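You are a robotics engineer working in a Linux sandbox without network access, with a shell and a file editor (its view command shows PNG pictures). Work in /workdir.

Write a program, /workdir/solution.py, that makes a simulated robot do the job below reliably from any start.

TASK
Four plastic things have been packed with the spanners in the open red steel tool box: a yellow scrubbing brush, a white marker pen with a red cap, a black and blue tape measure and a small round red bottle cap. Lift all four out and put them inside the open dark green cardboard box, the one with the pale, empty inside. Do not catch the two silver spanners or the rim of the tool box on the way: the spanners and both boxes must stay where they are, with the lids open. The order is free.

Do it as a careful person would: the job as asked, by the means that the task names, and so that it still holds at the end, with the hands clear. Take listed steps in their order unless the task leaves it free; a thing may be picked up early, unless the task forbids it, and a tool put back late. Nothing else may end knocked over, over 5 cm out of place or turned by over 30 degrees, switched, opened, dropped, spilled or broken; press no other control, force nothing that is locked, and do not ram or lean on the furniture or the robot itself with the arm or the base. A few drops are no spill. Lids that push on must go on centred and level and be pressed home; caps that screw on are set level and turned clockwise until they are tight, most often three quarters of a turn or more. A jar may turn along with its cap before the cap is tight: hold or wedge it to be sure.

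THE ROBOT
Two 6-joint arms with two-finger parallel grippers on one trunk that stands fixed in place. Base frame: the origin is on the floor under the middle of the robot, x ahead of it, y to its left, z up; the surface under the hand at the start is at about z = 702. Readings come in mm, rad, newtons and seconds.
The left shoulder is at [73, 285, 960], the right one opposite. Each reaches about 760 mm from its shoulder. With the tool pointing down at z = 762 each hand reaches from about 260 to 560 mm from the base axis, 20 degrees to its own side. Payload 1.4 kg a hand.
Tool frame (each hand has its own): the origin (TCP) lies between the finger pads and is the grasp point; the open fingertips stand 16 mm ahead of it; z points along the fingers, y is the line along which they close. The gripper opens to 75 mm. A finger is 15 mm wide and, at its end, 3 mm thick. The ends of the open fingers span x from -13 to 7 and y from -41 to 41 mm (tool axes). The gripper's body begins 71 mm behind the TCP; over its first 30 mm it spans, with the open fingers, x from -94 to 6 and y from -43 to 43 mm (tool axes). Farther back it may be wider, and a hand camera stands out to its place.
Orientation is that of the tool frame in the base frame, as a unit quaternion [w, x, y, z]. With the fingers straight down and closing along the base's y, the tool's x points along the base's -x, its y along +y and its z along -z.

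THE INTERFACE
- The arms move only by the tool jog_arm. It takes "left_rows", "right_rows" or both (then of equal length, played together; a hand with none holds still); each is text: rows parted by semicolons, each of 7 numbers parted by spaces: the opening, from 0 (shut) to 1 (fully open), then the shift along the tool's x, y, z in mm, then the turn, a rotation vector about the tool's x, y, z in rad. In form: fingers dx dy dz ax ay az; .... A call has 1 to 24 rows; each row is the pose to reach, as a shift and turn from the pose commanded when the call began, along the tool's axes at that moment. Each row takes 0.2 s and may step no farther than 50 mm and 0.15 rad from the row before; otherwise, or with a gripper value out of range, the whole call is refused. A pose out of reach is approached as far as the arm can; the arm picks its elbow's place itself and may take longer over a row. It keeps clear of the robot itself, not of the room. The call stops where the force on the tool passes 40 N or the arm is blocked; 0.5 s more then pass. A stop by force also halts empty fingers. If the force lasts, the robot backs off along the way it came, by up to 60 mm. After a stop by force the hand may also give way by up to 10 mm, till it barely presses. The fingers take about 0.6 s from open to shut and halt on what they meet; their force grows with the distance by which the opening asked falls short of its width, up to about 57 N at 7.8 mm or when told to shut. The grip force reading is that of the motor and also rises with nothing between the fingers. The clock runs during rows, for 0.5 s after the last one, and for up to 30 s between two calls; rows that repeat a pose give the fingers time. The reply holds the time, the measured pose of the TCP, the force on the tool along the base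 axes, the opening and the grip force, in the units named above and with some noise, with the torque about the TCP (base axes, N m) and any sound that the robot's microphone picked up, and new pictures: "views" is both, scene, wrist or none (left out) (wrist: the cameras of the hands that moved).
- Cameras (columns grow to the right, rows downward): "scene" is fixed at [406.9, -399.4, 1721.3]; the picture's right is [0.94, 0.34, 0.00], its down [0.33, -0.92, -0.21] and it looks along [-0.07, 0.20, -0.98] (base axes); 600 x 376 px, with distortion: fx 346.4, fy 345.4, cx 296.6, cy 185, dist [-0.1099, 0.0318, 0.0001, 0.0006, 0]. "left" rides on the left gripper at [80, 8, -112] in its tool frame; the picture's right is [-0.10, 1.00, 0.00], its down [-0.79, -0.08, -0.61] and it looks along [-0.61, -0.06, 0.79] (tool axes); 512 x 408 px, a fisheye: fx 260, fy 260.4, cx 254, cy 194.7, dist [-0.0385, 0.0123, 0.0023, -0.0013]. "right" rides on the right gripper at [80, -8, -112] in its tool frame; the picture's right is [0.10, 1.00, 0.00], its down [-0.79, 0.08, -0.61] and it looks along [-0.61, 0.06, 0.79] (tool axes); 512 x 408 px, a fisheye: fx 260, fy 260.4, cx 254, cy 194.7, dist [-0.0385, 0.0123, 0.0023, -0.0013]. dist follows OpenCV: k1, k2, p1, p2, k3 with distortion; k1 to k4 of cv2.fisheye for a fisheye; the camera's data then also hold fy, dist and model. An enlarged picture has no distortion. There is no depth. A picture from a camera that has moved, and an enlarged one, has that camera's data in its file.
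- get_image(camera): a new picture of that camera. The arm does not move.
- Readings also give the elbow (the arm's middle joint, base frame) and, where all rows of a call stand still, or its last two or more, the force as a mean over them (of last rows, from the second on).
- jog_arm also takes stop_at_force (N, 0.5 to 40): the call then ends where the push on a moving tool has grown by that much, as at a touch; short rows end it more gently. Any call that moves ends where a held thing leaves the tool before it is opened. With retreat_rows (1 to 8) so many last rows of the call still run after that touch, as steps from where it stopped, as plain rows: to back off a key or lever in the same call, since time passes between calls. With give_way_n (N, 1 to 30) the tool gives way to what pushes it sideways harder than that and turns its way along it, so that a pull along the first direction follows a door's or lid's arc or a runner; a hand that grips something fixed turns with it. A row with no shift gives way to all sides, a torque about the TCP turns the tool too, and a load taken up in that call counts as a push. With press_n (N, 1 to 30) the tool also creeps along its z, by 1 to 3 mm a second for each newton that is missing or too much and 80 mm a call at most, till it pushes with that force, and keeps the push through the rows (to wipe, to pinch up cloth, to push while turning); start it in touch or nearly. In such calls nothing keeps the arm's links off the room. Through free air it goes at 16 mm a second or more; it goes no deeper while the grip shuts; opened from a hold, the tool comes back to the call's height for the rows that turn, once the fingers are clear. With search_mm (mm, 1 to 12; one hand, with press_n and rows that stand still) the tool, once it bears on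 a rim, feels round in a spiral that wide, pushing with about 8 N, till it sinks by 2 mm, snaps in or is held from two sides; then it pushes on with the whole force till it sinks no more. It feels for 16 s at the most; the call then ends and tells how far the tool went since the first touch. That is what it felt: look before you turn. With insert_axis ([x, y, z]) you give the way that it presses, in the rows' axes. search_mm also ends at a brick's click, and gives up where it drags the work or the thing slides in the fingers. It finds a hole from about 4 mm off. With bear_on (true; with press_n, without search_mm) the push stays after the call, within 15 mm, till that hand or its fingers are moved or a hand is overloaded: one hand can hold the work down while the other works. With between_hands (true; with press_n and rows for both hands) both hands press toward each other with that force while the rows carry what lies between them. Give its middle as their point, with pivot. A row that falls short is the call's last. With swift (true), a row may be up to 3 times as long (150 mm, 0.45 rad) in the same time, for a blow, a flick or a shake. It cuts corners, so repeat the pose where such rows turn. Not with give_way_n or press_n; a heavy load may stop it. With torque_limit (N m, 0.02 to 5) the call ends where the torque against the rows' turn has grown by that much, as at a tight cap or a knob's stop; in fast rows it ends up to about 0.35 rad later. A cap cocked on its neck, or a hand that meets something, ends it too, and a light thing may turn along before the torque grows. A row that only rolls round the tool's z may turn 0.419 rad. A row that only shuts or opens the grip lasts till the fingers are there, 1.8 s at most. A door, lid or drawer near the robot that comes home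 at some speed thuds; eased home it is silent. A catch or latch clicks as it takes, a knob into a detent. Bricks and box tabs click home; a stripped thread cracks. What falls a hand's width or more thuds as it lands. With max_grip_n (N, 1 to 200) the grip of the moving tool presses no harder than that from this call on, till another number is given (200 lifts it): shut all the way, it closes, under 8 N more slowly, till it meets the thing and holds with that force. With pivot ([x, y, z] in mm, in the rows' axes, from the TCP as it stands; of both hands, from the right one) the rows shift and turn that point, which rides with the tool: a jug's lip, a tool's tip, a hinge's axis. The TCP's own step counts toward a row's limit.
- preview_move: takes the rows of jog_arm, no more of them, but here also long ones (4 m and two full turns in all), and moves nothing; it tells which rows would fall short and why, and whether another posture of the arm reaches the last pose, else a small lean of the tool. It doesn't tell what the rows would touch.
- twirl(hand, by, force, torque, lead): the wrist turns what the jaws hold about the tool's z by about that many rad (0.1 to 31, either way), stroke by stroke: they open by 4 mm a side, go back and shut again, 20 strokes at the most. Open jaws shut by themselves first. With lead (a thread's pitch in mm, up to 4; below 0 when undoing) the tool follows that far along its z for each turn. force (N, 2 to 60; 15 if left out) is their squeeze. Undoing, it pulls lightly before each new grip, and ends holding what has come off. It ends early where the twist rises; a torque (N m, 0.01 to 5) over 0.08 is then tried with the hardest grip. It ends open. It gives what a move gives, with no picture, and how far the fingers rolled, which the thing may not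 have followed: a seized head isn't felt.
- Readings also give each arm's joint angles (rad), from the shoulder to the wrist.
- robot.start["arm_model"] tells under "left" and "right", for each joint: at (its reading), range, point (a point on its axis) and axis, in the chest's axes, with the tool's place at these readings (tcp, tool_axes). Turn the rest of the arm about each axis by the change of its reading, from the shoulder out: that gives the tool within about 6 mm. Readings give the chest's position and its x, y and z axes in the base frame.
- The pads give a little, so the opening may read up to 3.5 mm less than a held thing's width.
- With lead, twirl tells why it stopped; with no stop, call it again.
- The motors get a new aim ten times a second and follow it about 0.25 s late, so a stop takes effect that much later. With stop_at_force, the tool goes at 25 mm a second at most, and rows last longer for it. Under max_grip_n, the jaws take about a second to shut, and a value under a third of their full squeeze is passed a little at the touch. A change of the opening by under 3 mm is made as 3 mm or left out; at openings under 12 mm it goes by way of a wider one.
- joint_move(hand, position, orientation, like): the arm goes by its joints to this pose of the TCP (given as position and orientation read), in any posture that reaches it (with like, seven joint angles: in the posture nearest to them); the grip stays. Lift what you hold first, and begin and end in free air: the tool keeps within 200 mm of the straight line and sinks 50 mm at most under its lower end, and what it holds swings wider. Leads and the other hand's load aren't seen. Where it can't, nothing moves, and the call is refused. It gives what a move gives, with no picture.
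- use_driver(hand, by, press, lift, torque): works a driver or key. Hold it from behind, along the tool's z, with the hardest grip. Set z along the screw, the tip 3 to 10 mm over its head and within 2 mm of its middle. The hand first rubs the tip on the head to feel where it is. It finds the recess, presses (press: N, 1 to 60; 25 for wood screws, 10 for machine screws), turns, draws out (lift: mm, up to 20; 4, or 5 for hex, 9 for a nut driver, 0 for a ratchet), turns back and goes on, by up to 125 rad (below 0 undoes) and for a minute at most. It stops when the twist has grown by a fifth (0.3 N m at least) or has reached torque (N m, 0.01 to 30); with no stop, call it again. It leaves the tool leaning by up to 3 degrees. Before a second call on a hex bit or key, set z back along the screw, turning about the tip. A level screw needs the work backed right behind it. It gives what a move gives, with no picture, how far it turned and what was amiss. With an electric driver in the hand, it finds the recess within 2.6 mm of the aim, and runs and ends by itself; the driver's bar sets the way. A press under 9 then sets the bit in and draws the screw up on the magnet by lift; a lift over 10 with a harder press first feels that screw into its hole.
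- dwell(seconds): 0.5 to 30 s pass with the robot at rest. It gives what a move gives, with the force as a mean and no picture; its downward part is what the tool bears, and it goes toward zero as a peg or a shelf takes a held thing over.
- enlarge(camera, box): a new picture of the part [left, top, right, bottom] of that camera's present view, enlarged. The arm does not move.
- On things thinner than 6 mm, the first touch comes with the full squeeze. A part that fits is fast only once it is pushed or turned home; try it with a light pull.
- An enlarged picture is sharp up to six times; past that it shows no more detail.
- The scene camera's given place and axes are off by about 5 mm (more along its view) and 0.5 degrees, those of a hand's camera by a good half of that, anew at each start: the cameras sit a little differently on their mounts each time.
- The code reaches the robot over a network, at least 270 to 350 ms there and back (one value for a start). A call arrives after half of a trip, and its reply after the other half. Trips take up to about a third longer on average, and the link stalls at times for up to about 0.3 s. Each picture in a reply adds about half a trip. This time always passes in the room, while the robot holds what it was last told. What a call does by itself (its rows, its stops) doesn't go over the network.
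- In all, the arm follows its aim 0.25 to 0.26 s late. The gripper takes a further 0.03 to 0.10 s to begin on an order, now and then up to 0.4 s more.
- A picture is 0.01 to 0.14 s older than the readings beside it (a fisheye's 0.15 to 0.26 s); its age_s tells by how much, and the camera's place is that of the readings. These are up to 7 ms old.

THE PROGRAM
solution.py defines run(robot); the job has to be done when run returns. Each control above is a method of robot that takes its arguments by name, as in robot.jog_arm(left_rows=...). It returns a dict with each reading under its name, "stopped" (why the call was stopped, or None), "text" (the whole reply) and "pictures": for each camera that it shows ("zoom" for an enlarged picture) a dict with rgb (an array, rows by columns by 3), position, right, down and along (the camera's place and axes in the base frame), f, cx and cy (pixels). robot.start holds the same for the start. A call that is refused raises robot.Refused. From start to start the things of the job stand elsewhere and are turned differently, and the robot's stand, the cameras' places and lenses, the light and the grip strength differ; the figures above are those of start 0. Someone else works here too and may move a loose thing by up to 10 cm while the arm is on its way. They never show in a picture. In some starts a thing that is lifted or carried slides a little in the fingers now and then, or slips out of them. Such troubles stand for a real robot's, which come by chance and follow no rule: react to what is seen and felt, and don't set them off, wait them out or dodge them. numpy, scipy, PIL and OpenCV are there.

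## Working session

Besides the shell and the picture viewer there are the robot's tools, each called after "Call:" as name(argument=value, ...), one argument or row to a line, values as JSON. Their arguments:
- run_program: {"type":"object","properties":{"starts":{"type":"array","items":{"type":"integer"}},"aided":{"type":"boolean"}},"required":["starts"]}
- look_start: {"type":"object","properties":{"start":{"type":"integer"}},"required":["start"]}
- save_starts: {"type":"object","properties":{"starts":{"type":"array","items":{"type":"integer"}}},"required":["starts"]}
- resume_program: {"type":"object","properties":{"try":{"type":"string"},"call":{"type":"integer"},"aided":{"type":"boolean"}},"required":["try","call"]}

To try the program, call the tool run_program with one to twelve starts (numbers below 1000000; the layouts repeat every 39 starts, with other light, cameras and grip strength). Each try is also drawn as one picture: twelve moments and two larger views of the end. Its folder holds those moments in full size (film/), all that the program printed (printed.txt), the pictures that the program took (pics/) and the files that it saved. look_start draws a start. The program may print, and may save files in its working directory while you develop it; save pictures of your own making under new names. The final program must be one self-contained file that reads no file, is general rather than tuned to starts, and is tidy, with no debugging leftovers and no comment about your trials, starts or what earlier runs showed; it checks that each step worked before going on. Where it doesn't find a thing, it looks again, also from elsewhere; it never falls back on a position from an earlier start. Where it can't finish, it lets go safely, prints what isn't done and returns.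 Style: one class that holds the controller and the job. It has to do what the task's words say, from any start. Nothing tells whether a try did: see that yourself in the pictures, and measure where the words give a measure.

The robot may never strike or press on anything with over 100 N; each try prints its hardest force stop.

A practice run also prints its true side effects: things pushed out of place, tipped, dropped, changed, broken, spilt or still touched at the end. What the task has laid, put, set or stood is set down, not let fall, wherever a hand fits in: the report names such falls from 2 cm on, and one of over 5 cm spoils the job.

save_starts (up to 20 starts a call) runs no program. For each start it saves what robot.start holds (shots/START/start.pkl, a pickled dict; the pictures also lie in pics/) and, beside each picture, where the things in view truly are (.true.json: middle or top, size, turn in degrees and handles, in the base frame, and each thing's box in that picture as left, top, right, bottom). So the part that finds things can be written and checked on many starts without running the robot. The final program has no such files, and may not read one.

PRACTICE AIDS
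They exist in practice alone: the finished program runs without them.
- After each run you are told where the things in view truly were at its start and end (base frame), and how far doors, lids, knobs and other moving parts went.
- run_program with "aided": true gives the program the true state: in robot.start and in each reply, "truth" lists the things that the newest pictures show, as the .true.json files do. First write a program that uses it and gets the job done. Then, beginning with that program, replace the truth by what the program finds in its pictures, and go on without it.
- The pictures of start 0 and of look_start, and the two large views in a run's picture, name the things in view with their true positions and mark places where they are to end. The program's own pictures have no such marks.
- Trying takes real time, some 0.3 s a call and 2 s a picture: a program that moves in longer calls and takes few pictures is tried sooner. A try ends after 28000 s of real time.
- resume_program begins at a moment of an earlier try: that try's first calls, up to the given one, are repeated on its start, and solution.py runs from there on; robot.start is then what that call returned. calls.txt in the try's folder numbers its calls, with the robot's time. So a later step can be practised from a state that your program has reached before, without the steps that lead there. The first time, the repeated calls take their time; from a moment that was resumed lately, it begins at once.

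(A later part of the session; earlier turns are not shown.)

```bash
cd /workdir; cat src/c_ctrl.py; cat src/e_look.py
```

```text
# -------------------------------------------------------------------------------------------------- the job

FRICTION = np.array([3, 10, 4, 4, 5, 6]) / 1000     # how far each joint trails its aim, in rad
ARM_DOUBT = np.r_[np.array([1.5, 1.2, 1.2, 2.5, 2.5, 3]) * DEG, 10, 10, 4]
NUDGE = 4.0         # gap credited to things in the green box, where a nudge does no harm
SLIDE = 10.0        # how far a carried thing may slide down in the fingers unnoticed
HOVER = 7.0         # height over a thing's top from which the fingertips press down to drag it
AWKWARD = 17        # the cost of a grasp beyond which it is worth shifting the thing first


class Job:
    """The controller and the job. A step that goes wrong raises RuntimeError, and the job takes stock anew."""

    def __init__(self, robot):
        self.robot, self.reading = robot, robot.start
        self.boxes, self.things, self.charts, self.arms = {}, {}, {}, {}
        self.bottles, self.first_scene, self.alarms = [], None, []
        self.tries = dict.fromkeys(TO_MOVE, 0)
        for hand in HANDS:
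            mount = inverse(self.read_pose(hand)) @ view_of(robot.start['pictures'][hand]).pose
            self.arms[hand] = Record(
                aim=self.read_joints(hand), sense=np.zeros(6), grip=1.0, mount=mount, drift=0.2,
                fitted=False, error=np.zeros(9), doubt=np.diag(ARM_DOUBT ** 2), seen_at=None, held=None)

    # ------------------------------------------------------------------------------------- where the arms are

    def read_pose(self, hand):
        T = shift(*self.reading[hand + '_position'])
        T[:3, :3] = Rotation.from_quat(np.roll(self.reading[hand + '_orientation'], -1)).as_matrix()
        return T

    def read_joints(self, hand):
        return joints_for(hand, self.read_pose(hand))

    def tool(self, hand, error=None):
        """The tool's true pose: the readings, put right by six joint offsets and a shift."""
        error = self.arms[hand].error if error is None else error
        return shift(*error[6:]) @ tool_pose(hand, self.read_joints(hand) + error[:6])

    def joints(self, hand):
        return joints_for(hand, self.tool(hand))

    def opening(self, hand):
        return self.reading[hand + '_opening']

    # ------------------------------------------------------------------------------------------------ moving

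    def jog(self, hand, aims, **options):
        """One call that takes the commanded pose through these joint angles."""
        arm = self.arms[hand]
        steps = inverse(tool_pose(hand, arm.aim)) @ tool_pose(hand, aims)
        rows = '; '.join(' '.join(f'{value:.5f}' for value in (arm.grip, *twist_of(T))) for T in steps)
        self.reading = self.robot.jog_arm(**{hand + '_rows': rows}, **options)
        arm.aim = aims[-1]
        if self.reading['stopped']:
            arm.aim, arm.drift = self.read_joints(hand), 1.0
            raise RuntimeError(f'the {hand} arm was stopped: {self.reading["stopped"]}')

    def lead(self, hand, q):
        """How far the aim has to lead these joint angles, against friction and the load's weight."""
        arm = self.arms[hand]
        return FRICTION * arm.sense + (SHAPES[arm.held.name].weight * sag(hand, q) if arm.held else 0)

    def rows_along(self, hand, path, room, speed):
        """Readings to pass through, one for each row: short steps where it is tight, and a rest at the end."""
        error, path = self.arms[hand].error, resample(path, 3)
        stride = speed if room is None else np.clip(0.8 * room(path).min(1), 7, speed)[1:]
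        path = joints_for(hand, shift(*-error[6:]) @ tool_pose(hand, path)) - error[:6]
        tools = tool_pose(hand, path)
        moves = np.array([twist_of(T) for T in inverse(tools[:-1]) @ tools[1:]])
        sweep = np.max([np.linalg.norm(moves[:, :3], axis=1), np.linalg.norm(moves[:, 3:], axis=1) * 300,
                        np.abs(np.diff(path, axis=0) * LEVER).max(1) / 2], axis=0)
        clock = np.r_[0, np.cumsum(sweep / stride)]
        ticks = np.linspace(0, clock[-1], int(clock[-1]) + 2)
        ticks = np.r_[ticks[1:-1], ticks[-1] - 0.3 * ticks[1], ticks[-1], ticks[-1]]
        return np.stack([np.interp(ticks, clock, column) for column in path.T], 1)

    def follow(self, hand, path, room=None, speed=40.0, look=False):
        """Move along a path of true joint angles. With look, the last reply holds the hand's picture."""
        arm, before = self.arms[hand], self.read_joints(hand)
        rows = self.rows_along(hand, path, room, speed)
        trim = arm.aim - before - self.lead(hand, before)
        parts = np.array_split(rows, (len(rows) + 23) // 24)
        for part in parts:
            aims, travel = [], 0.0
            for q in part:
                step, before = q - before, q
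                travel += np.linalg.norm(step * LEVER)
                arm.sense = np.clip(arm.sense + np.where(np.abs(step) * LEVER > 0.25, step / 0.0015, 0), -1, 1)
                trim = trim * np.exp(-np.linalg.norm(step * LEVER) / 40)
                aims.append(q + self.lead(hand, q) + trim)
            views = {'views': 'wrist'} if look and part is parts[-1] else {}
            self.jog(hand, self.ease_in(hand, np.array(aims)), **views)
            off = (tool_pose(hand, before) - self.read_pose(hand))[:3, 3]
            if np.linalg.norm(off) > 30:
                raise RuntimeError(f'the {hand} arm is {np.linalg.norm(off):.0f} mm off its path')
            if travel > 80:     # after a stop the commanded pose is known only roughly, and is learnt anew
                arm.aim = arm.aim - arm.drift * (before - self.read_joints(hand))
                arm.drift = max(arm.drift / (1 + arm.drift), 0.05)

    def ease_in(self, hand, aims):
        """Shorten any row that would be too long a step from the one before."""
        before = self.arms[hand].aim
        for aim in aims:
            step = twist_of(inverse(tool_pose(hand, before)) @ tool_pose(hand, aim))
            excess = max(np.linalg.norm(step[:3]) / 47, np.linalg.norm(step[3:]) / 0.14, 1)
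            aim[:] = before = before + (aim - before) / excess
        return aims

    def settle(self, hand, q, tolerance):
        """Correct what friction and sag have left, until the fingertips stand at their goal or something is in the way."""
        before = np.inf
        for _ in range(3):
            miss = np.linalg.norm((self.tool(hand) - tool_pose(hand, q))[:3, 3])
            if miss < tolerance or miss > 0.8 * before:
                break
            before = miss
            self.follow(hand, [self.joints(hand), q], speed=8)

    def set_grip(self, hand, opening, **options):
        self.arms[hand].grip = float(np.clip(opening / FULL_OPENING, 0, 1))
        self.jog(hand, self.arms[hand].aim[None], **options)

    def go(self, hand, q, target=None, look=False):
        room = self.room_now(hand, target)
        self.follow(hand, self.path_to(hand, q, room), room, look=look)

    def approach(self, hand, path, room, look):
        """Follow the path, with a few stops on its last stretch. At each, look(picture) tells the goal anew."""
        for distance in (170, 90, 35):
            path = resample(path, 3)
            steps = np.linalg.norm(np.diff(tool_pose(hand, path)[:, :3, 3], axis=0), axis=1)
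            stop, tight = np.searchsorted(np.cumsum(steps), steps.sum() - np.array([distance, 90]))
            if distance > 90 and (stop == 0 or room(path[stop:tight + 1]).min() > 18):
                continue
            self.follow(hand, path[:stop + 2], room, look=True)
            goal, room = look(self.reading['pictures'][hand])
            path = self.bend(hand, path[stop + 1:], goal, room)
        return path, room

    def park(self, hand, target=None):
        if np.abs(self.read_joints(hand) - PARKED).max() > 0.25:
            self.go(hand, PARKED, target)

    # ------------------------------------------------------------------------- where the hand truly is

    def hand_view(self, hand, picture):
        view = view_of(picture)
        view.pose = self.tool(hand) @ self.arms[hand].mount
        return view

    def blockers(self, hand, without=()):
        """What may stand between this hand's camera and the floor."""
        tool, held = self.tool(hand), self.arms[hand].held
        return (self.surroundings(hand, without)[1:] + hand_solids(tool, self.opening(hand))
                + (thing_solids(held.name, tool @ held.carried) if held and held.name not in without else []))

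    def doubt_now(self, hand):
        """The covariance of the arm's error, which grows with the change of posture since the last look."""
        arm = self.arms[hand]
        moved = 0 if arm.seen_at is None else np.linalg.norm((self.read_joints(hand) - arm.seen_at) * LEVER)
        return arm.doubt + np.diag((ARM_DOUBT * (0.03 + min(moved / 1600, 0.25))) ** 2)

    def fit_arm(self, hand, picture, points, uv, prior, doubt):
        """The arm's error that best explains why the points show at uv, and the doubt that is left."""
        arm, view = self.arms[hand], view_of(picture)

        def shown(error):
            view.pose = self.tool(hand, error) @ arm.mount
            return pixels(view, points).ravel()

        error = arm.error
        for _ in range(5):
            now = shown(error)
            slope = np.array([shown(error + step) - now for step in np.diag(ARM_DOUBT / 50)]).T / (ARM_DOUBT / 50)
            miss = uv.ravel() - now
            weight = min(25 / len(points), 1) / (1 + (miss / max(2 * np.median(np.abs(miss)), 1.5)) ** 2)
            left = inverse((slope.T * weight) @ slope + inverse(doubt))
            error = error + left @ ((slope.T * weight) @ miss + inverse(doubt) @ (prior - error))
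        return error, left

    def register(self, hand, picture, chart):
        """Put the arm's error right by matching the ground in the picture with a chart of it. False if it fails."""
        arm, q = self.arms[hand], self.read_joints(hand)
        prior, doubt = arm.error, self.doubt_now(hand)
        for step, size, reach in ((2.5, 8, 20 if arm.seen_at is None else 11), (1.8, 8, 5), (1.25, 10, 3)):
            view = self.hand_view(hand, picture)
            old = sheet_of(chart.view, chart.frame, chart.half, step, chart.blockers)
            new = sheet_of(view, chart.frame, chart.half, step, self.blockers(hand))
            points, seen = matches(old, new, size, reach)
            agree = np.zeros(len(points), bool)
            if len(points) >= 8:
                agree = cv2.findHomography(points[:, :2], seen[:, :2], cv2.RANSAC, 1.3 * step)[1].ravel() > 0
            if agree.sum() < 14:
                arm.error = prior
                DEBUG('register failed', step, len(points), agree.sum())
                return False
            arm.error, left = self.fit_arm(hand, picture, points[agree], pixels(view, seen[agree]), prior, doubt)
        arm.doubt, arm.seen_at = left, q
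        DEBUG('register', agree.sum(), (self.tool(hand) - self.tool(hand, prior))[:3, 3])
        return True

    def watch_box(self, hand, picture):
        """Put the arm's error right by the edges of the green box."""
        arm, q, T = self.arms[hand], self.read_joints(hand), self.boxes['card']
        view, box = self.hand_view(hand, picture), BOXES['card']
        seen, share = trace(view, box.edges, T, self.blockers(hand), (14, 14, 10, 8))
        points = box.edges[0, ::6]
        DEBUG('box', (seen - T)[:3, 3], share)
        if share < 0.7 or np.linalg.norm(apply(seen, points) - apply(T, points), axis=1).max() > 28:
            return False
        points = points[framed(view, pixels(view, apply(seen, points)))]
        arm.error, arm.doubt = self.fit_arm(hand, picture, apply(T, points), pixels(view, apply(seen, points)),
                                            arm.error, self.doubt_now(hand))
        arm.seen_at = q
        return True

    def watch_things(self, hand, picture, target):
        """Check the plastic things near the target against where they are believed to be."""
        view, place = self.hand_view(hand, picture), self.place_of(self.things[target])
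        for name, T in list(self.things.items()):
            if name in TO_MOVE and self.place_of(T) == place:
                seen = recheck(view, name, T, self.blockers(hand, (name,)), -0.1 if name == target else -0.5)
                if seen is not None and np.linalg.norm((seen - T)[:2, 3]) < 15:
                    self.things[name] = seen if name == target else T
                elif not any(name == other and np.abs(T - pose).max() < 5 for other, pose in self.alarms):
                    self.alarms.append((name, T))       # if the survey finds it there after all, it is trusted
                    raise RuntimeError(f'the {name} is not where it was')

    def watch_load(self, hand, picture):
        """See how the thing sits between the pads now: it may have slid or turned."""
        held, tool = self.arms[hand].held, self.tool(hand)
        facing = tool @ shift(z=20) @ turn(1, np.pi - 0.5)
        sheet = sheet_of(self.hand_view(hand, picture), facing, (130, 110), 1.5, hand_solids(tool, self.opening(hand)))
        shape = SHAPES[held.name]
        shape = Record(clues=shape.clues[-1:], parts=[(np.ravel(tone)[-1:].tolist(), part) for tone, part in shape.parts])
        score, spread = scorer(sheet, shape), np.array([5, 4, 8 * DEG, 6 * DEG if held.name == 'brush' else DEG])
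        area = (paint(shape, onto(sheet, tool @ held.carried, corners_of(held.name)), 0, sheet.seen.shape[::-1])[..., 0]
                * sheet.seen).sum() * sheet.step ** 2

        def carried(p):
            return shift(p[..., 0], 0, p[..., 1]) @ turn(1, p[..., 2]) @ turn(0, p[..., 3]) @ held.carried

        def value(p):
            return score(tool @ carried(p)) / max(area, 500) - 0.03 * np.linalg.norm(p / spread, axis=1)

        best, top = climb(value, np.zeros(4), spread, 10, 48)
        DEBUG('load', best / [1, 1, DEG, DEG], value(np.zeros((1, 4)))[0], top)
        if top > value(np.zeros((1, 4)))[0] + 0.08:
            held.carried = carried(best)

    # ------------------------------------------------------------------------------------- mapping the bench

    def picture(self, camera):
        return self.robot.get_image(camera=camera)['pictures'][camera]

    def zoom(self, points):
        """An enlarged view of the scene round these points."""
        scene = view_of(self.robot.start['pictures']['scene'])
        uv, size = pixels(scene, points), np.array(scene.rgb.shape[1::-1])
        uv = uv[(uv > -99).all(1)]
        box = np.r_[np.clip(uv.min(0), 0, size - 40), np.clip(uv.max(0) + 1, 40, size)]
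        return view_of(self.robot.enlarge(camera='scene', box=[int(v) for v in box])['pictures']['zoom'])

    def robot_solids(self):
        return TRUNK + [s for hand in HANDS for s in arm_solids(hand, self.joints(hand))]

    def footprints(self):
        return np.vstack([apply(T, oblong(*BOXES[name].half, 0))[:, :2] for name, T in self.boxes.items()])

    def place_of(self, T):
        for name, box in self.boxes.items():
            if (np.abs((inverse(box) @ T)[:2, 3]) < BOXES[name].half).all():
                return name
        return 'bench'

    def set_out(self):
        """Find the tool box, whose lid stands high, before the arms move."""
        scene = view_of(self.robot.start['pictures']['scene'])
        steel = find_box(bench_sheet(scene, self.robot_solids()), BOXES['steel'])
        if steel is not None:
            self.boxes['steel'] = steel

    def map_box(self, name, scene):
        """Fit the box where it was last seen, or else search the whole bench for it."""
        box, old = BOXES[name], self.boxes.get(name)
        others = [s for other, T in self.boxes.items() if other != name for s in BOXES[other].solids(T)]
        for attempt in range(name not in self.charts, 3):
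            T = find_box(bench_sheet(scene, self.robot_solids()), box) if attempt else old
            if T is None:
                continue
            view = self.zoom(apply(T, box.frame))
            blockers, guess = self.robot_solids() + others, T
            for spread in (12, 5):
                T, share = trace(view, box.edges, T, blockers + box.solids(T @ shift(z=-3)), (spread, spread, 0, spread))
            DEBUG('map', name, attempt, T[:2, 3], yaw_of(T) / DEG, share)
            if share > 0.72 and (attempt or np.abs(apply(T, box.frame) - apply(guess, box.frame)).max() < 8):
                break
        else:
            raise RuntimeError(f'the {name} box is not to be seen')
        if attempt:
            for thing, pose in self.things.items():
                if self.place_of(pose) == name:
                    self.things[thing] = T @ inverse(old) @ pose
        self.boxes[name] = T
        self.charts[name] = Record(view=view, frame=T @ shift(z=FLOOR), half=box.half, suspect=None)

    def map_bench(self, scene):
        """Chart the bench round the boxes. A stray thing can only be where it has changed, or out of sight."""
        low, high = self.footprints().min(0) - 170, self.footprints().max(0) + 170
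        frame, half = shift(*(low + high) / 2, BENCH), (high - low) / 2
        before, now = (sheet_of(view, frame, half, 4.0, self.surroundings(None)[1:]) for view in (self.first_scene, scene))
        change = blur(np.abs(np.log((now.rgb + 10) / (before.rgb + 10))).max(-1), 1) > 0.2
        self.charts['bench'] = Record(view=self.zoom(apply(frame, oblong(*half, 0))), frame=frame, half=half,
                                      suspect=cv2.dilate(np.float32(change | (now.seen == 0)), np.ones((9, 9))))

    def find_bottles(self, scene):
        """Tall bottles beside the boxes, which the arms must keep off."""
        self.bottles = []
        while len(self.bottles) < 3:
            sheet = bench_sheet(scene, self.robot_solids() + self.surroundings(None)[1:] + [
                solid(self.boxes['steel'], (-200, -125, BENCH), (200, 170, 800))], 800.0)
            T = hunt(sheet, 'bottle', BENCH)
            if T is None:
                break
            self.bottles.append(T)

    def seek(self, place, view, blockers):
        """Hunt in this view of a place for the things that are missing."""
        chart = self.charts[place]
        for name in TO_FIND:
            if name not in self.things and (name in TO_MOVE or place == 'steel'):
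                frame = chart.frame @ shift(z=np.ptp(corners_of(name)[:, 2]) / 2)
                known = [s for other, T in self.things.items() for s in thing_solids(other, T)]
                sheet = sheet_of(view, frame, chart.half, 1.0 if place in BOXES else 2.0, blockers + known)
                if chart.suspect is not None:
                    sheet.seen *= cv2.resize(chart.suspect, sheet.seen.shape[::-1])
                T = hunt(sheet, name, chart.frame[2, 3])
                if T is not None and self.place_of(T) == place:
                    self.things[name] = T
                    DEBUG('found', name, place, T[:3, 3], yaw_of(T) / DEG, T[2, 2])
        chart.blockers = self.robot_solids() + self.surroundings(None)[1:]

    def missing(self):
        return [name for name in TO_MOVE if name not in self.things]

    def survey(self):
        """Park the arms and find out where everything is now."""
        for hand in HANDS:
            self.park(hand)
        scene = view_of(self.picture('scene'))
        for name in ('card', 'steel'):
            self.map_box(name, scene)
        if self.first_scene is None:
            self.first_scene = scene
            self.find_bottles(scene)
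        self.charts.pop('bench', None)
        if any(self.place_of(T) == 'bench' for T in self.things.values()):
            self.map_bench(scene)
        for name, T in list(self.things.items()):
            blockers = self.robot_solids() + self.surroundings(None, (name,))[1:]
            self.things[name] = recheck(self.charts[self.place_of(T)].view, name, T, blockers)
            if self.things[name] is None:
                del self.things[name]
        fixtures = self.robot_solids() + self.surroundings(None, TO_FIND)[1:]
        for place in ('steel', 'card', 'bench'):
            if place == 'bench' and place not in self.charts and self.missing() and scene is not self.first_scene:
                self.map_bench(scene)
            if place in self.charts:
                self.seek(place, self.charts[place].view, fixtures)
        for place in self.charts:
            self.look_round(place)

    def floor_points(self, place):
        chart = self.charts[place]
        return apply(chart.frame, grid(*[np.arange(20 - h, h - 19, 15) for h in chart.half], (10,)).T)

    def look_round(self, place):
        """Look for missing things with a hand's camera, in the parts of a place that the scene camera can't see."""
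        chart, points = self.charts[place], self.floor_points(place)
        if place == 'bench':
            points = points[[self.place_of(shift(*point)) == place for point in points]]
        points = points[~in_sight(chart.view, points, chart.blockers)]
        for _ in range(3):
            if not self.missing() or len(points) < 3:
                return
            hand, q, share = max(((hand, *self.viewpoint(hand, points)) for hand in HANDS), key=lambda v: v[2])
            if not share:
                return
            self.get_bearings(hand)
            self.park(other_than(hand))
            self.go(hand, q, look=True)
            picture = self.reading['pictures'][hand]
            if self.watch_box(hand, picture) if place == 'card' else self.register(hand, picture, chart):
                view = self.hand_view(hand, picture)
                self.seek(place, view, self.blockers(hand, TO_FIND))
                points = points[~in_sight(view, points, self.blockers(hand))]

    def fit_camera(self, hand):
        """Find how the camera sits on the hand, from the outline of the open fingers."""
        arm, view = self.arms[hand], view_of(self.picture(hand))
        view.pose = arm.mount
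        fingers, share = trace(view, FINGER_EDGES, shift(), [], (6, 6, 6, 0.3))
        DEBUG('fingers', fingers[:3, 3], share)
        arm.fitted = share > 0.6 and np.abs(fingers[:3, 3]).max() < 12
        if arm.fitted:
            arm.mount = inverse(fingers) @ arm.mount

    def get_bearings(self, hand):
        """Before an arm first works close to things, learn its error from a roomy look into the tool box."""
        chart, points = self.charts['steel'], self.floor_points('steel')
        if not self.arms[hand].fitted and self.opening(hand) > FULL_OPENING - 1:
            self.fit_camera(hand)
        for _ in range(3):
            if self.arms[hand].seen_at is not None:
                return
            self.park(other_than(hand))
            q = self.viewpoint(hand, points[in_sight(chart.view, points, chart.blockers)])[0]
            if q is not None:
                self.go(hand, q, look=True)
                self.register(hand, self.reading['pictures'][hand], chart)
        if self.arms[hand].seen_at is None:
            raise RuntimeError(f'the {hand} hand does not see where it is')
```

```bash
cd /workdir; cat src/d_plan.py
```

```text
    # ------------------------------------------------------------------------------------------ room to move

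    def surroundings(self, hand, without=()):
        """Everything that this arm must keep off, as solids."""
        level = FLOOR if len(self.boxes) == 2 else 910      # keep high until the bench has been mapped
        solids = [solid(shift(), (-2000, -2000, 0), (2000, 2000, level), tag='floor')] + TRUNK
        for name, T in self.boxes.items():
            solids += BOXES[name].solids(T)
        for name, T in self.things.items():
            if name not in without:
                solids += thing_solids(name, T, 'packed' if self.place_of(T) == 'card' else name)
        for T in self.bottles:
            solids += thing_solids('bottle', T)
        return solids + (arm_solids(other_than(hand), self.joints(other_than(hand))) if hand else [])

    def room(self, hand, opening, solids, load=None, target=None, floor=6.0):
        """A function from joint angles to the gap left to each solid. load: balls that ride with the tool.
        Gaps that are narrow on purpose (to the floor, to the target) are credited with an allowance."""
        balls = hand_balls(hand, opening) + ([load] if load is not None else [])
        tags = np.array([s.tag for s in solids])
        allowance = np.zeros((4 + len(balls), len(solids)), np.float32)
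        allowance[0, tags == 'trunk'] = FAR
        allowance[4, tags == 'floor'] = floor
        allowance[4:6, tags == target] = 8
        allowance[8:, tags == 'floor'] = floor + 3 + SLIDE
        allowance[8:, np.isin(tags, TO_MOVE + ('card',))] = 5
        allowance[4:, tags == 'packed'] = NUDGE
        allowance[8:, tags == 'packed'] = NUDGE + 5

        def measure(q):
            links = link_poses(hand, np.atleast_2d(q))
            groups = list(zip(links, LINK_BALLS)) + [(links[-1], b) for b in balls]
            return np.minimum(gaps(groups, solids) + allowance, FAR).min(1)
        return measure

    def room_with(self, grasp):
        """The room for a hand with a load, which may hang lower than it was taken."""
        lower = inverse(grasp.origin) @ shift(z=-SLIDE) @ grasp.origin
        load = np.vstack([balls_of(grasp.name, grasp.carried @ T) for T in (shift(), lower)])
        return self.room(grasp.hand, grasp.hold.width, self.surroundings(grasp.hand, (grasp.name,)), load)

    def room_now(self, hand, target=None):
        """The room for the hand as it is, with what it holds."""
        arm = self.arms[hand]
        if arm.held:
            return self.room_with(arm.held)
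        return self.room(hand, arm.grip * FULL_OPENING, self.surroundings(hand), target=target)

    def slack(self, hand, q):
        """How far these true joint angles are from a limit, or from bringing the wrist over the shoulder."""
        q = q - self.arms[hand].error[:6]
        upper, fore, wrist = np.moveaxis(np.cumsum(q[..., 1:4], -1), -1, 0)
        out = 20 + 264 * np.sin(upper) + 245 * np.sin(fore) - 60 * np.cos(fore) + 74 * np.sin(wrist)
        return np.minimum(np.minimum(q - LIMITS[:, 0], LIMITS[:, 1] - q).min(-1), (out - 110) / 200)

    def rate(self, hand, tools, room):
        """Joint angles for the tool poses and what it costs to stand there (infinite where it can't be done)."""
        q = joints_for(hand, tools)
        slack = self.slack(hand, q)
        cost = np.full(len(q), np.inf)
        able = slack > 0.06
        if able.any():
            gap = room(q[able])
            cost[able] = np.where(gap.min(1) > 5, risk(gap).sum(1) + (0.12 / slack[able]) ** 2, np.inf)
        return q, cost

    # --------------------------------------------------------------------------------------------------- paths

    def way_out(self, hand, q, room):
        """Steps from a tight spot up into open space, by a beam search that keeps the gaps wide."""
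        trails, costs = q[None, None], np.zeros(1)
        for _ in range(32):
            if room(trails[0, -1]).min() > 32 or tool_pose(hand, trails[0, -1])[2, 3] > 1060:
                break
            parent = np.arange(240) % len(trails)
            step = RANDOM.normal(size=(240, 6)) * [4, 4, 3, 2 * DEG, 2 * DEG, 2.5 * DEG] + [0, 0, 7, 0, 0, 0]
            step[:len(trails)] = [0, 0, 9, 0, 0, 0]
            s = step.T
            tools = shift(*s[:3]) @ tool_pose(hand, trails[parent, -1]) @ turn(0, s[3]) @ turn(1, s[4]) @ turn(2, s[5])
            new = joints_for(hand, tools)
            slack = self.slack(hand, new)
            cost = (0.7 * costs[parent] + risk(room(new)).sum(1) + (0.08 / np.maximum(slack, 0.002)) ** 2
                    - 0.04 * s[2])
            best = np.argsort(cost)[:16]
            trails, costs = np.concatenate([trails[parent[best]], new[best, None]], 1), cost[best]
        return trails[0]

    def bridge(self, hand, start, goal, room):
        """A route between two open spots, by trees grown from both ends; None if none is found."""
        need = min(room(start).min() - 1, room(goal).min() - 1, 24)
        trees = [[[start]], [[goal]]]

        def grow(tree, aim):
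            route = min(tree, key=lambda r: np.linalg.norm((r[-1] - aim) * LEVER))
            line = resample([route[-1], aim], 14)[1:]
            free = np.cumprod((room(line).min(1) > need) & (self.slack(hand, line) > 0)).sum()
            tree += [route + [line[i]] for i in range(free - 1, -1, -5)]
            return route + [line[free - 1]] if free else route, free == len(line)

        for attempt in range(1500):
            side = attempt % 2
            spread = RANDOM.normal(size=6) * [0.4, 0.5, 0.4, 0.5, 0.4, 0.5] * RANDOM.uniform(0.2, 1.3)
            aim = start + RANDOM.uniform() * (goal - start) + spread - [0, 0.3, 0, 0.15, 0, 0]
            route = grow(trees[side], aim)[0] if attempt else [start]
            back, met = grow(trees[1 - side], route[-1])
            if met:
                return np.array(back + route[::-1] if side else route + back[::-1])
            need = max(need * 0.998, min(need, 8))
        return None

    def shorten(self, hand, path, room):
        """Straighten stretches of the path, some joints at a time, wherever that leaves room enough."""
        def ease(q):
            return np.minimum(np.c_[room(q).min(1), 200 * self.slack(hand, q)], 30)

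        for _ in range(3):
            path = resample(path, 12)
            before = ease(path)
            for _ in range(40):
                i, j = np.sort(RANDOM.choice(len(path), 2, replace=False)) + [0, 1]
                joints = RANDOM.uniform(size=6) < RANDOM.uniform(0.3, 1.3)
                trial = np.where(joints, np.linspace(path[i], path[j - 1], j - i), path[i:j])
                if (ease(trial) > before[i:j] - 0.01).all():
                    path[i:j] = trial
        return path

    def relax(self, hand, path, room, rounds, loaded=False):
        """Pull the path short and smooth while pushing it away from obstacles and joint limits."""
        if loaded:
            fence = ConvexHull(np.vstack([self.footprints(), tool_pose(hand, path[0])[:2, 3]])).equations
            up = tool_pose(hand, path[0])[2, :3]

        def field(q):
            gap = room(q)
            cost = risk(gap, 22).sum(1) + (0.08 / np.maximum(self.slack(hand, q), 0.01)) ** 2
            if loaded:      # carry over the boxes, and upright
                tools = tool_pose(hand, q)
                beyond = (tools[:, :2, 3] @ fence[:, :2].T + fence[:, 2]).max(1) + 40
                cost += (np.maximum(beyond, 0) / 35) ** 2 + 4 * (1 - tools[:, 2, :3] @ up)
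            return cost, gap.min()

        def total(p):
            length = np.linalg.norm(np.diff(p, axis=0) * LEVER, axis=1).sum()
            cost, tightest = field(resample(p, 5))
            return (cost[1:] + cost[:-1] + 1).mean() * length, tightest

        (cost, tightest), stride, history = total(path), 4.0, [np.inf] * 15
        for _ in range(rounds):
            trial, history = resample(path, 10), history + [cost]
            n = len(trial) - 2
            if n < 1 or cost > 0.98 * history[-16]:
                break
            probes = trial[1:-1, None] + np.vstack([np.zeros(6), np.diag(0.7 / LEVER)])
            values = field(probes.reshape(-1, 6))[0].reshape(n, 7)
            slope = (values[:, 1:] - values[:, :1]) / 0.7
            slope -= np.diff(trial * LEVER, 2, axis=0) * (0.5 + np.minimum(values[:, :1], 1.5)) / 100
            along = (trial[2:] - trial[:-2]) * LEVER
            slope -= along * ((slope * along).sum(1) / ((along ** 2).sum(1) + 1e-6))[:, None]
            slope /= np.maximum(np.linalg.norm(slope, axis=1, keepdims=True) / 0.4, 1)
            step = np.linalg.solve(RANDOM.uniform(2.02, 2.4) * np.eye(n) - np.eye(n, k=1) - np.eye(n, k=-1), slope)
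            trial[1:-1] -= stride * step / max(np.linalg.norm(step, axis=1).max(), 1e-6) / LEVER
            trial_cost, trial_tightest = total(trial)
            if trial_cost < cost and trial_tightest >= min(tightest, 8) - 0.01:
                path, cost, tightest, stride = trial, trial_cost, trial_tightest, min(stride * 1.4, 16)
            else:
                stride = stride / 2 if stride > 1 else 6.0
        return path

    def route(self, hand, start, goal, room, loaded=False):
        """A clear path in true joint angles; None if none is found."""
        ends = min(room(start).min(), room(goal).min())
        line = resample([start, goal], 5)
        if len(line) < 30 and room(line).min() > min(ends - 2, 8):
            return self.relax(hand, line, room, 30)
        for _ in range(2):
            head, tail = self.way_out(hand, start, room), self.way_out(hand, goal, room)
            middle = self.bridge(hand, head[-1], tail[-1], room)
            if middle is not None:
                path = self.shorten(hand, np.vstack([head, middle, tail[::-1]]), room)
                path = resample(self.relax(hand, path, room, 60, loaded), 5)
                for i in range(len(path) - 8, 0, -12):      # each tight stretch once more, by itself
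                    a, b = max(i - 24, 0), i + 8
                    if room(path[a:b]).min() < 22:
                        path = np.vstack([path[:a], resample(self.relax(hand, path[a:b], room, 25, loaded), 5), path[b:]])
                if room(resample(path, 4)).min() > min(ends - 2, 5):
                    return path
        return None

    def path_to(self, hand, goal, room, loaded=False):
        path = self.route(hand, self.joints(hand), goal, room, loaded)
        if path is None:
            raise RuntimeError(f'there is no clear path for the {hand} arm')
        return path

    def bend(self, hand, path, goal, room):
        """The path, changed to end at a new goal."""
        bent = resample(path + np.linspace(0, 1, len(path))[:, None] * (goal - path[-1]), 3)
        if np.abs((goal - path[-1]) * LEVER).max() < 1:
            return bent
        bent = self.relax(hand, bent, room, 20)
        if room(resample(bent, 4)).min() > min(room(goal).min() - 2, room(bent[0]).min() - 2, 5):
            return bent
        return self.path_to(hand, goal, room)

    # ------------------------------------------------------------------------------------- grasps and places

    def grasps(self, name, T, hand, without=()):
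        """The good ways for this hand to take the thing at T, best first."""
        solids = self.surroundings(None, (*without, name)) + thing_solids(name, T)
        level, found = level_of(name, T), []
        for h in SHAPES[name].holds:
            axis, point = T[:3, :3] @ h.axis, apply(T, h.point)[0]
            if abs(axis[2]) > 0.5:
                continue
            opening = min(h.width + 24, FULL_OPENING)
            flip, skew, roll, pitch = grid((-90, 90), h.skews, h.rolls, range(-50, 31, 10)) * DEG
            tools, squared = (shift(*point) @ turn(2, np.arctan2(axis[1], axis[0]) + flip + a) @ DOWN @ turn(0, b)
                              @ turn(1, pitch) @ shift(1, 0, -6) for a, b in ((skew, roll), (0, roll * (not h.flat))))
            tips = hand_balls(hand, opening)[0]
            rise = level + 1.5 - (apply(tools, tips)[..., 2] - tips[:, 3]).min(1)
            rise = shift(z=rise if point[2] < level + 14 else np.maximum(rise, 0))
            tools, carried = rise @ tools, inverse(rise @ squared) @ T      # the pads square the thing as they shut
            q, cost = self.rate(hand, tools, self.room(hand, opening, solids, target=name, floor=FAR))
            cost += (h.cost + (pitch / (40 * DEG)) ** 2 + (skew / (9 * DEG)) ** 2
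                     + 2 * (roll / max(max(h.rolls) * DEG, 0.1)) ** 2)
            found += [Record(name=name, hand=hand, hold=h, opening=opening, tool=tools[i], q=q[i], cost=cost[i],
                             carried=carried[i], origin=T) for i in np.flatnonzero(np.isfinite(cost))]
        return sorted(found, key=lambda g: g.cost)

    def choice_of_grasps(self, name, T, without=()):
        """For each hand a few good grasps that differ."""
        choice = []
        for hand in HANDS:
            kept = []
            for g in self.grasps(name, T, hand, without):
                apart = [np.abs(twist_of(inverse(k.carried) @ g.carried) / [18, 18, 18, 0.3, 0.3, 0.3]).max() for k in kept]
                if len(kept) < 5 and min(apart, default=2) > 1:
                    g.cost += self.arms[hand].seen_at is None
                    kept.append(g)
            choice += kept
        return sorted(choice, key=lambda g: g.cost)

    def spots(self, name, T, box, solids, rise):
        """Poses in which the thing, lying as it does at T, fits on the floor of a box, and what each costs."""
        lying, half = turn(2, -yaw_of(T)) @ T, np.array(BOXES[box].half) - [10, 7]
        lying[:3, 3] = 0
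        poses, steps = [], (18, 7) if box == 'card' else (18, 25)
        for yaw in np.arange(0, 360, SHAPES[name].yaw_step if box == 'card' else 30) * DEG:
            outline = apply(turn(2, yaw) @ lying, corners_of(name))[:, :2]
            low, high = -half - outline.min(0), half - outline.max(0)
            x, y = grid(*[np.linspace(a, b, int((b - a) / step) + 2) for a, b, step in zip(low, high, steps)])
            poses.append(self.boxes[box] @ planar(x, y, yaw) @ lying)
        poses = set_down(name, np.concatenate(poses), FLOOR + rise)
        solids = [s for s in solids if s.tag != 'floor']
        gap = gaps([(poses, filling_of(name))], solids)[:, 0]
        free = RANDOM.permutation(np.flatnonzero(gap.min(1) > 0))[:200]
        return poses[free], risk(gap[free] + [5 + 2 * (s.tag == 'packed') for s in solids]).sum(1)

    def placings(self, grasps, poses, costs, solids, leans=(0, -10, 10)):
        """For each pose of the thing, the cheapest of the grasps that can set it down there."""
        best, lowest = {}, np.full(len(poses), np.inf)
        for g, lean in product(grasps, leans):
            extra = g.cost + abs(lean) / 3
            todo = np.flatnonzero(lowest > costs + extra + 1)
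            if len(todo):
                things = poses[todo] @ inverse(g.carried) @ turn(1, lean * DEG) @ g.carried
                things = set_down(g.name, things, level_of(g.name, poses[todo]))
                tools = things @ inverse(g.carried)
                q, cost = self.rate(g.hand, tools, self.room(g.hand, g.hold.width + 12, solids, floor=FAR))
                cost += costs[todo] + extra + 0.15 * np.abs(q - g.q).max(1)
                for k in np.flatnonzero(cost < lowest[todo]):
                    best[todo[k]] = Record(grasp=g, thing=poses[todo[k]], tool=tools[k], q=q[k], cost=cost[k])
                    lowest[todo[k]] = cost[k]
        return sorted(best.values(), key=lambda p: p.cost)

    def options(self, name, T, box, without=(), rise=0):
        """Ways to move the thing from T into a box, best first."""
        solids = self.surroundings(None, (*without, name))
        grasps = self.choice_of_grasps(name, T, without)
        return self.placings(grasps, *self.spots(name, T, box, solids, rise), solids)

    def leave_room(self, options, later):
        """The option that is cheapest once the things that come later have been fitted in as well."""
        names, lists = [options[0].grasp.name], [options]
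        for name in later:
            ways = self.options(name, self.things[name], 'card', names) if name in self.things else []
            if not ways or ways[0].grasp.cost > AWKWARD:      # it will be shifted to where it is easy to take
                ways = self.options(name, set_down(name, self.boxes['card'], FLOOR), 'card', names)
            if ways:
                names, lists = names + [name], lists + [ways]

        def hindrance(first, second):
            ways = lists[second]
            solids = [s for way in lists[first] for s in thing_solids(names[first], way.thing)]
            tools, grasp = np.array([way.tool for way in ways]), ways[0].grasp
            groups = [(np.array([way.thing for way in ways]), filling_of(names[second]) - [0, 0, 0, 3])]
            groups += [(tools, balls) for balls in hand_balls(grasp.hand, grasp.hold.width + 12)[:3]]
            gap = gaps(groups, solids).reshape(len(ways), len(groups), len(lists[first]), -1).min((1, 3)).T + NUDGE
            return risk(gap) + 100 * (gap < 7.5)

        order = sorted(range(len(names)), key=lambda i: len(lists[i]))
        picks, costs = np.zeros((1, 0), int), np.zeros(1)
        for n, i in enumerate(order):
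            total = costs[:, None] + [way.cost for way in lists[i]]
            for column, j in enumerate(order[:n]):
                total += (hindrance(j, i) if j < i else hindrance(i, j).T)[picks[:, column]]
            rows, new = np.unravel_index(np.argsort(total, axis=None)[:6000], total.shape)
            picks, costs = np.c_[picks[rows], new], total[rows, new]
        DEBUG('pack', [(names[i][:4], round(lists[i][k].cost, 1)) for i, k in zip(order, picks[0])], costs[0])
        return options[picks[0, order.index(0)]]

    def drags(self, name, hand):
        """Ways to slide the thing along under the shut fingertips: the tool's poses, and where the thing ends."""
        T, solids = self.things[name], self.surroundings(None, (name,))
        corners, tips = apply(T, corners_of(name)), hand_balls(hand, 0)[0]
        top = np.r_[corners[:, :2].mean(0), corners[:, 2].max()]
        room = self.room(hand, 0, solids, floor=FAR)

        def touching(p):
            x, y, yaw, roll, pitch = p.T
            tools = turn(2, yaw) @ DOWN @ turn(0, roll) @ turn(1, pitch)
            points = apply(tools, tips)
            weight = np.exp(points[..., 2:].min(1, keepdims=True) - points[..., 2:])
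            return shift(x, y, 1.5) @ shift(*(top - (points * weight).sum(1) / weight.sum(1)).T) @ tools

        def ease(p):
            q = joints_for(hand, shift(z=HOVER / 2) @ touching(p))
            return -(risk(room(q)).sum(1) + risk(100 * self.slack(hand, q), 12) + (p ** 2) @ [0.04, 0.04, 0, 2, 2])

        guesses = RANDOM.uniform(-1, 1, (3000, 5)) * [3, 3, np.pi, 0.9, 0.7]
        first = climb(ease, guesses, np.array([2, 2, 0.3, 0.15, 0.15]), 14, 200)[0]
        others, part, ways = [s for s in solids if s.tag != 'floor'], np.linspace(0, 1, 8)[:, None], []
        for length, heading in product((30, 60, 90), np.arange(0, 360, 20) * DEG):
            stroke = length * np.array([np.cos(heading), np.sin(heading)])
            things = shift(*(part * stroke).T) @ T
            gap = gaps([(things, filling_of(name))], others).min((1, 2))
            if gap.min() > min(gap[0] - 1, 12):
                strokes = [touching(first + part * np.r_[stroke, 0, -upright * first[3:]])
                           for upright in (0, 0.25, 0.5, 0.75, 1)]
                costs = [self.rate(hand, shift(z=HOVER / 2) @ tools, room)[1].max() for tools in strokes]
                ways.append(Record(name=name, hand=hand, tools=strokes[np.argmin(costs)], thing=things[-1],
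                                   cost=min(costs) + risk(gap.min()) + length / 60))
        return ways

    def best_shift(self, name, within):
        """A drag, or a move within the tool box, after which the thing is easier to take; None if none is."""
        T = self.things[name]
        hands = {way.grasp.hand for way in self.options(name, set_down(name, self.boxes['card'], FLOOR), 'card')} or HANDS
        shifts = self.options(name, T, 'steel')
        if name != 'brush':
            shifts += [drag for hand in HANDS for drag in self.drags(name, hand)]
        size, tried, best = np.ptp(corners_of(name)[:, 0]) / 2 * (name not in ROUND), [T], None
        lowest = 1.3 * within
        for way in sorted(shifts, key=lambda way: way.cost):
            apart = [np.hypot(np.linalg.norm((way.thing - other)[:2, 3]), size * np.linalg.norm((way.thing - other)[:2, 0]))
                     for other in tried]
            if len(tried) <= 30 and way.cost < min(within, lowest - 2) and min(apart) > 14 + size / 6:
                tried.append(way.thing)
                way.after = min([g.cost for hand in hands for g in self.grasps(name, way.thing, hand)], default=np.inf)
                if way.cost + way.after < lowest:
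                    best, lowest = way, way.cost + way.after
        return best

    def viewpoint(self, hand, points):
        """Joint angles of a roomy pose from which the hand's camera sees most of the points, and that share."""
        solids, arm = self.surroundings(hand), self.arms[hand]
        yaw, roll, pitch, far = RANDOM.uniform((-np.pi, -0.8, -0.8, 210), (np.pi, 0.8, 0.8, 380), (3000, 4)).T
        tools = (shift(*points[RANDOM.integers(len(points), size=3000)].T) @ turn(2, yaw) @ DOWN @ turn(0, roll)
                 @ turn(1, pitch) @ shift(0.26 * far - 80, 0, 112 - 0.97 * far))
        room = self.room(hand, FULL_OPENING, solids)
        q, cost = self.rate(hand, tools, lambda q: room(q) - (12 if arm.seen_at is None else 0))
        cost += 0.3 * np.abs(q - self.joints(hand)).max(1) + far / 400
        points = points[RANDOM.permutation(len(points))[:150]]
        options = [(np.inf, None, 0)]
        for i in np.argsort(cost)[:min(150, np.isfinite(cost).sum())]:
            view = Record(pose=tools[i] @ arm.mount, lens=self.robot.start['pictures'][hand])
            share = in_sight(view, points, solids + hand_solids(tools[i], FULL_OPENING)).mean()
            options.append((cost[i] - 6 * share, q[i], share))
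        return min(options, key=lambda option: option[0])[1:]
```

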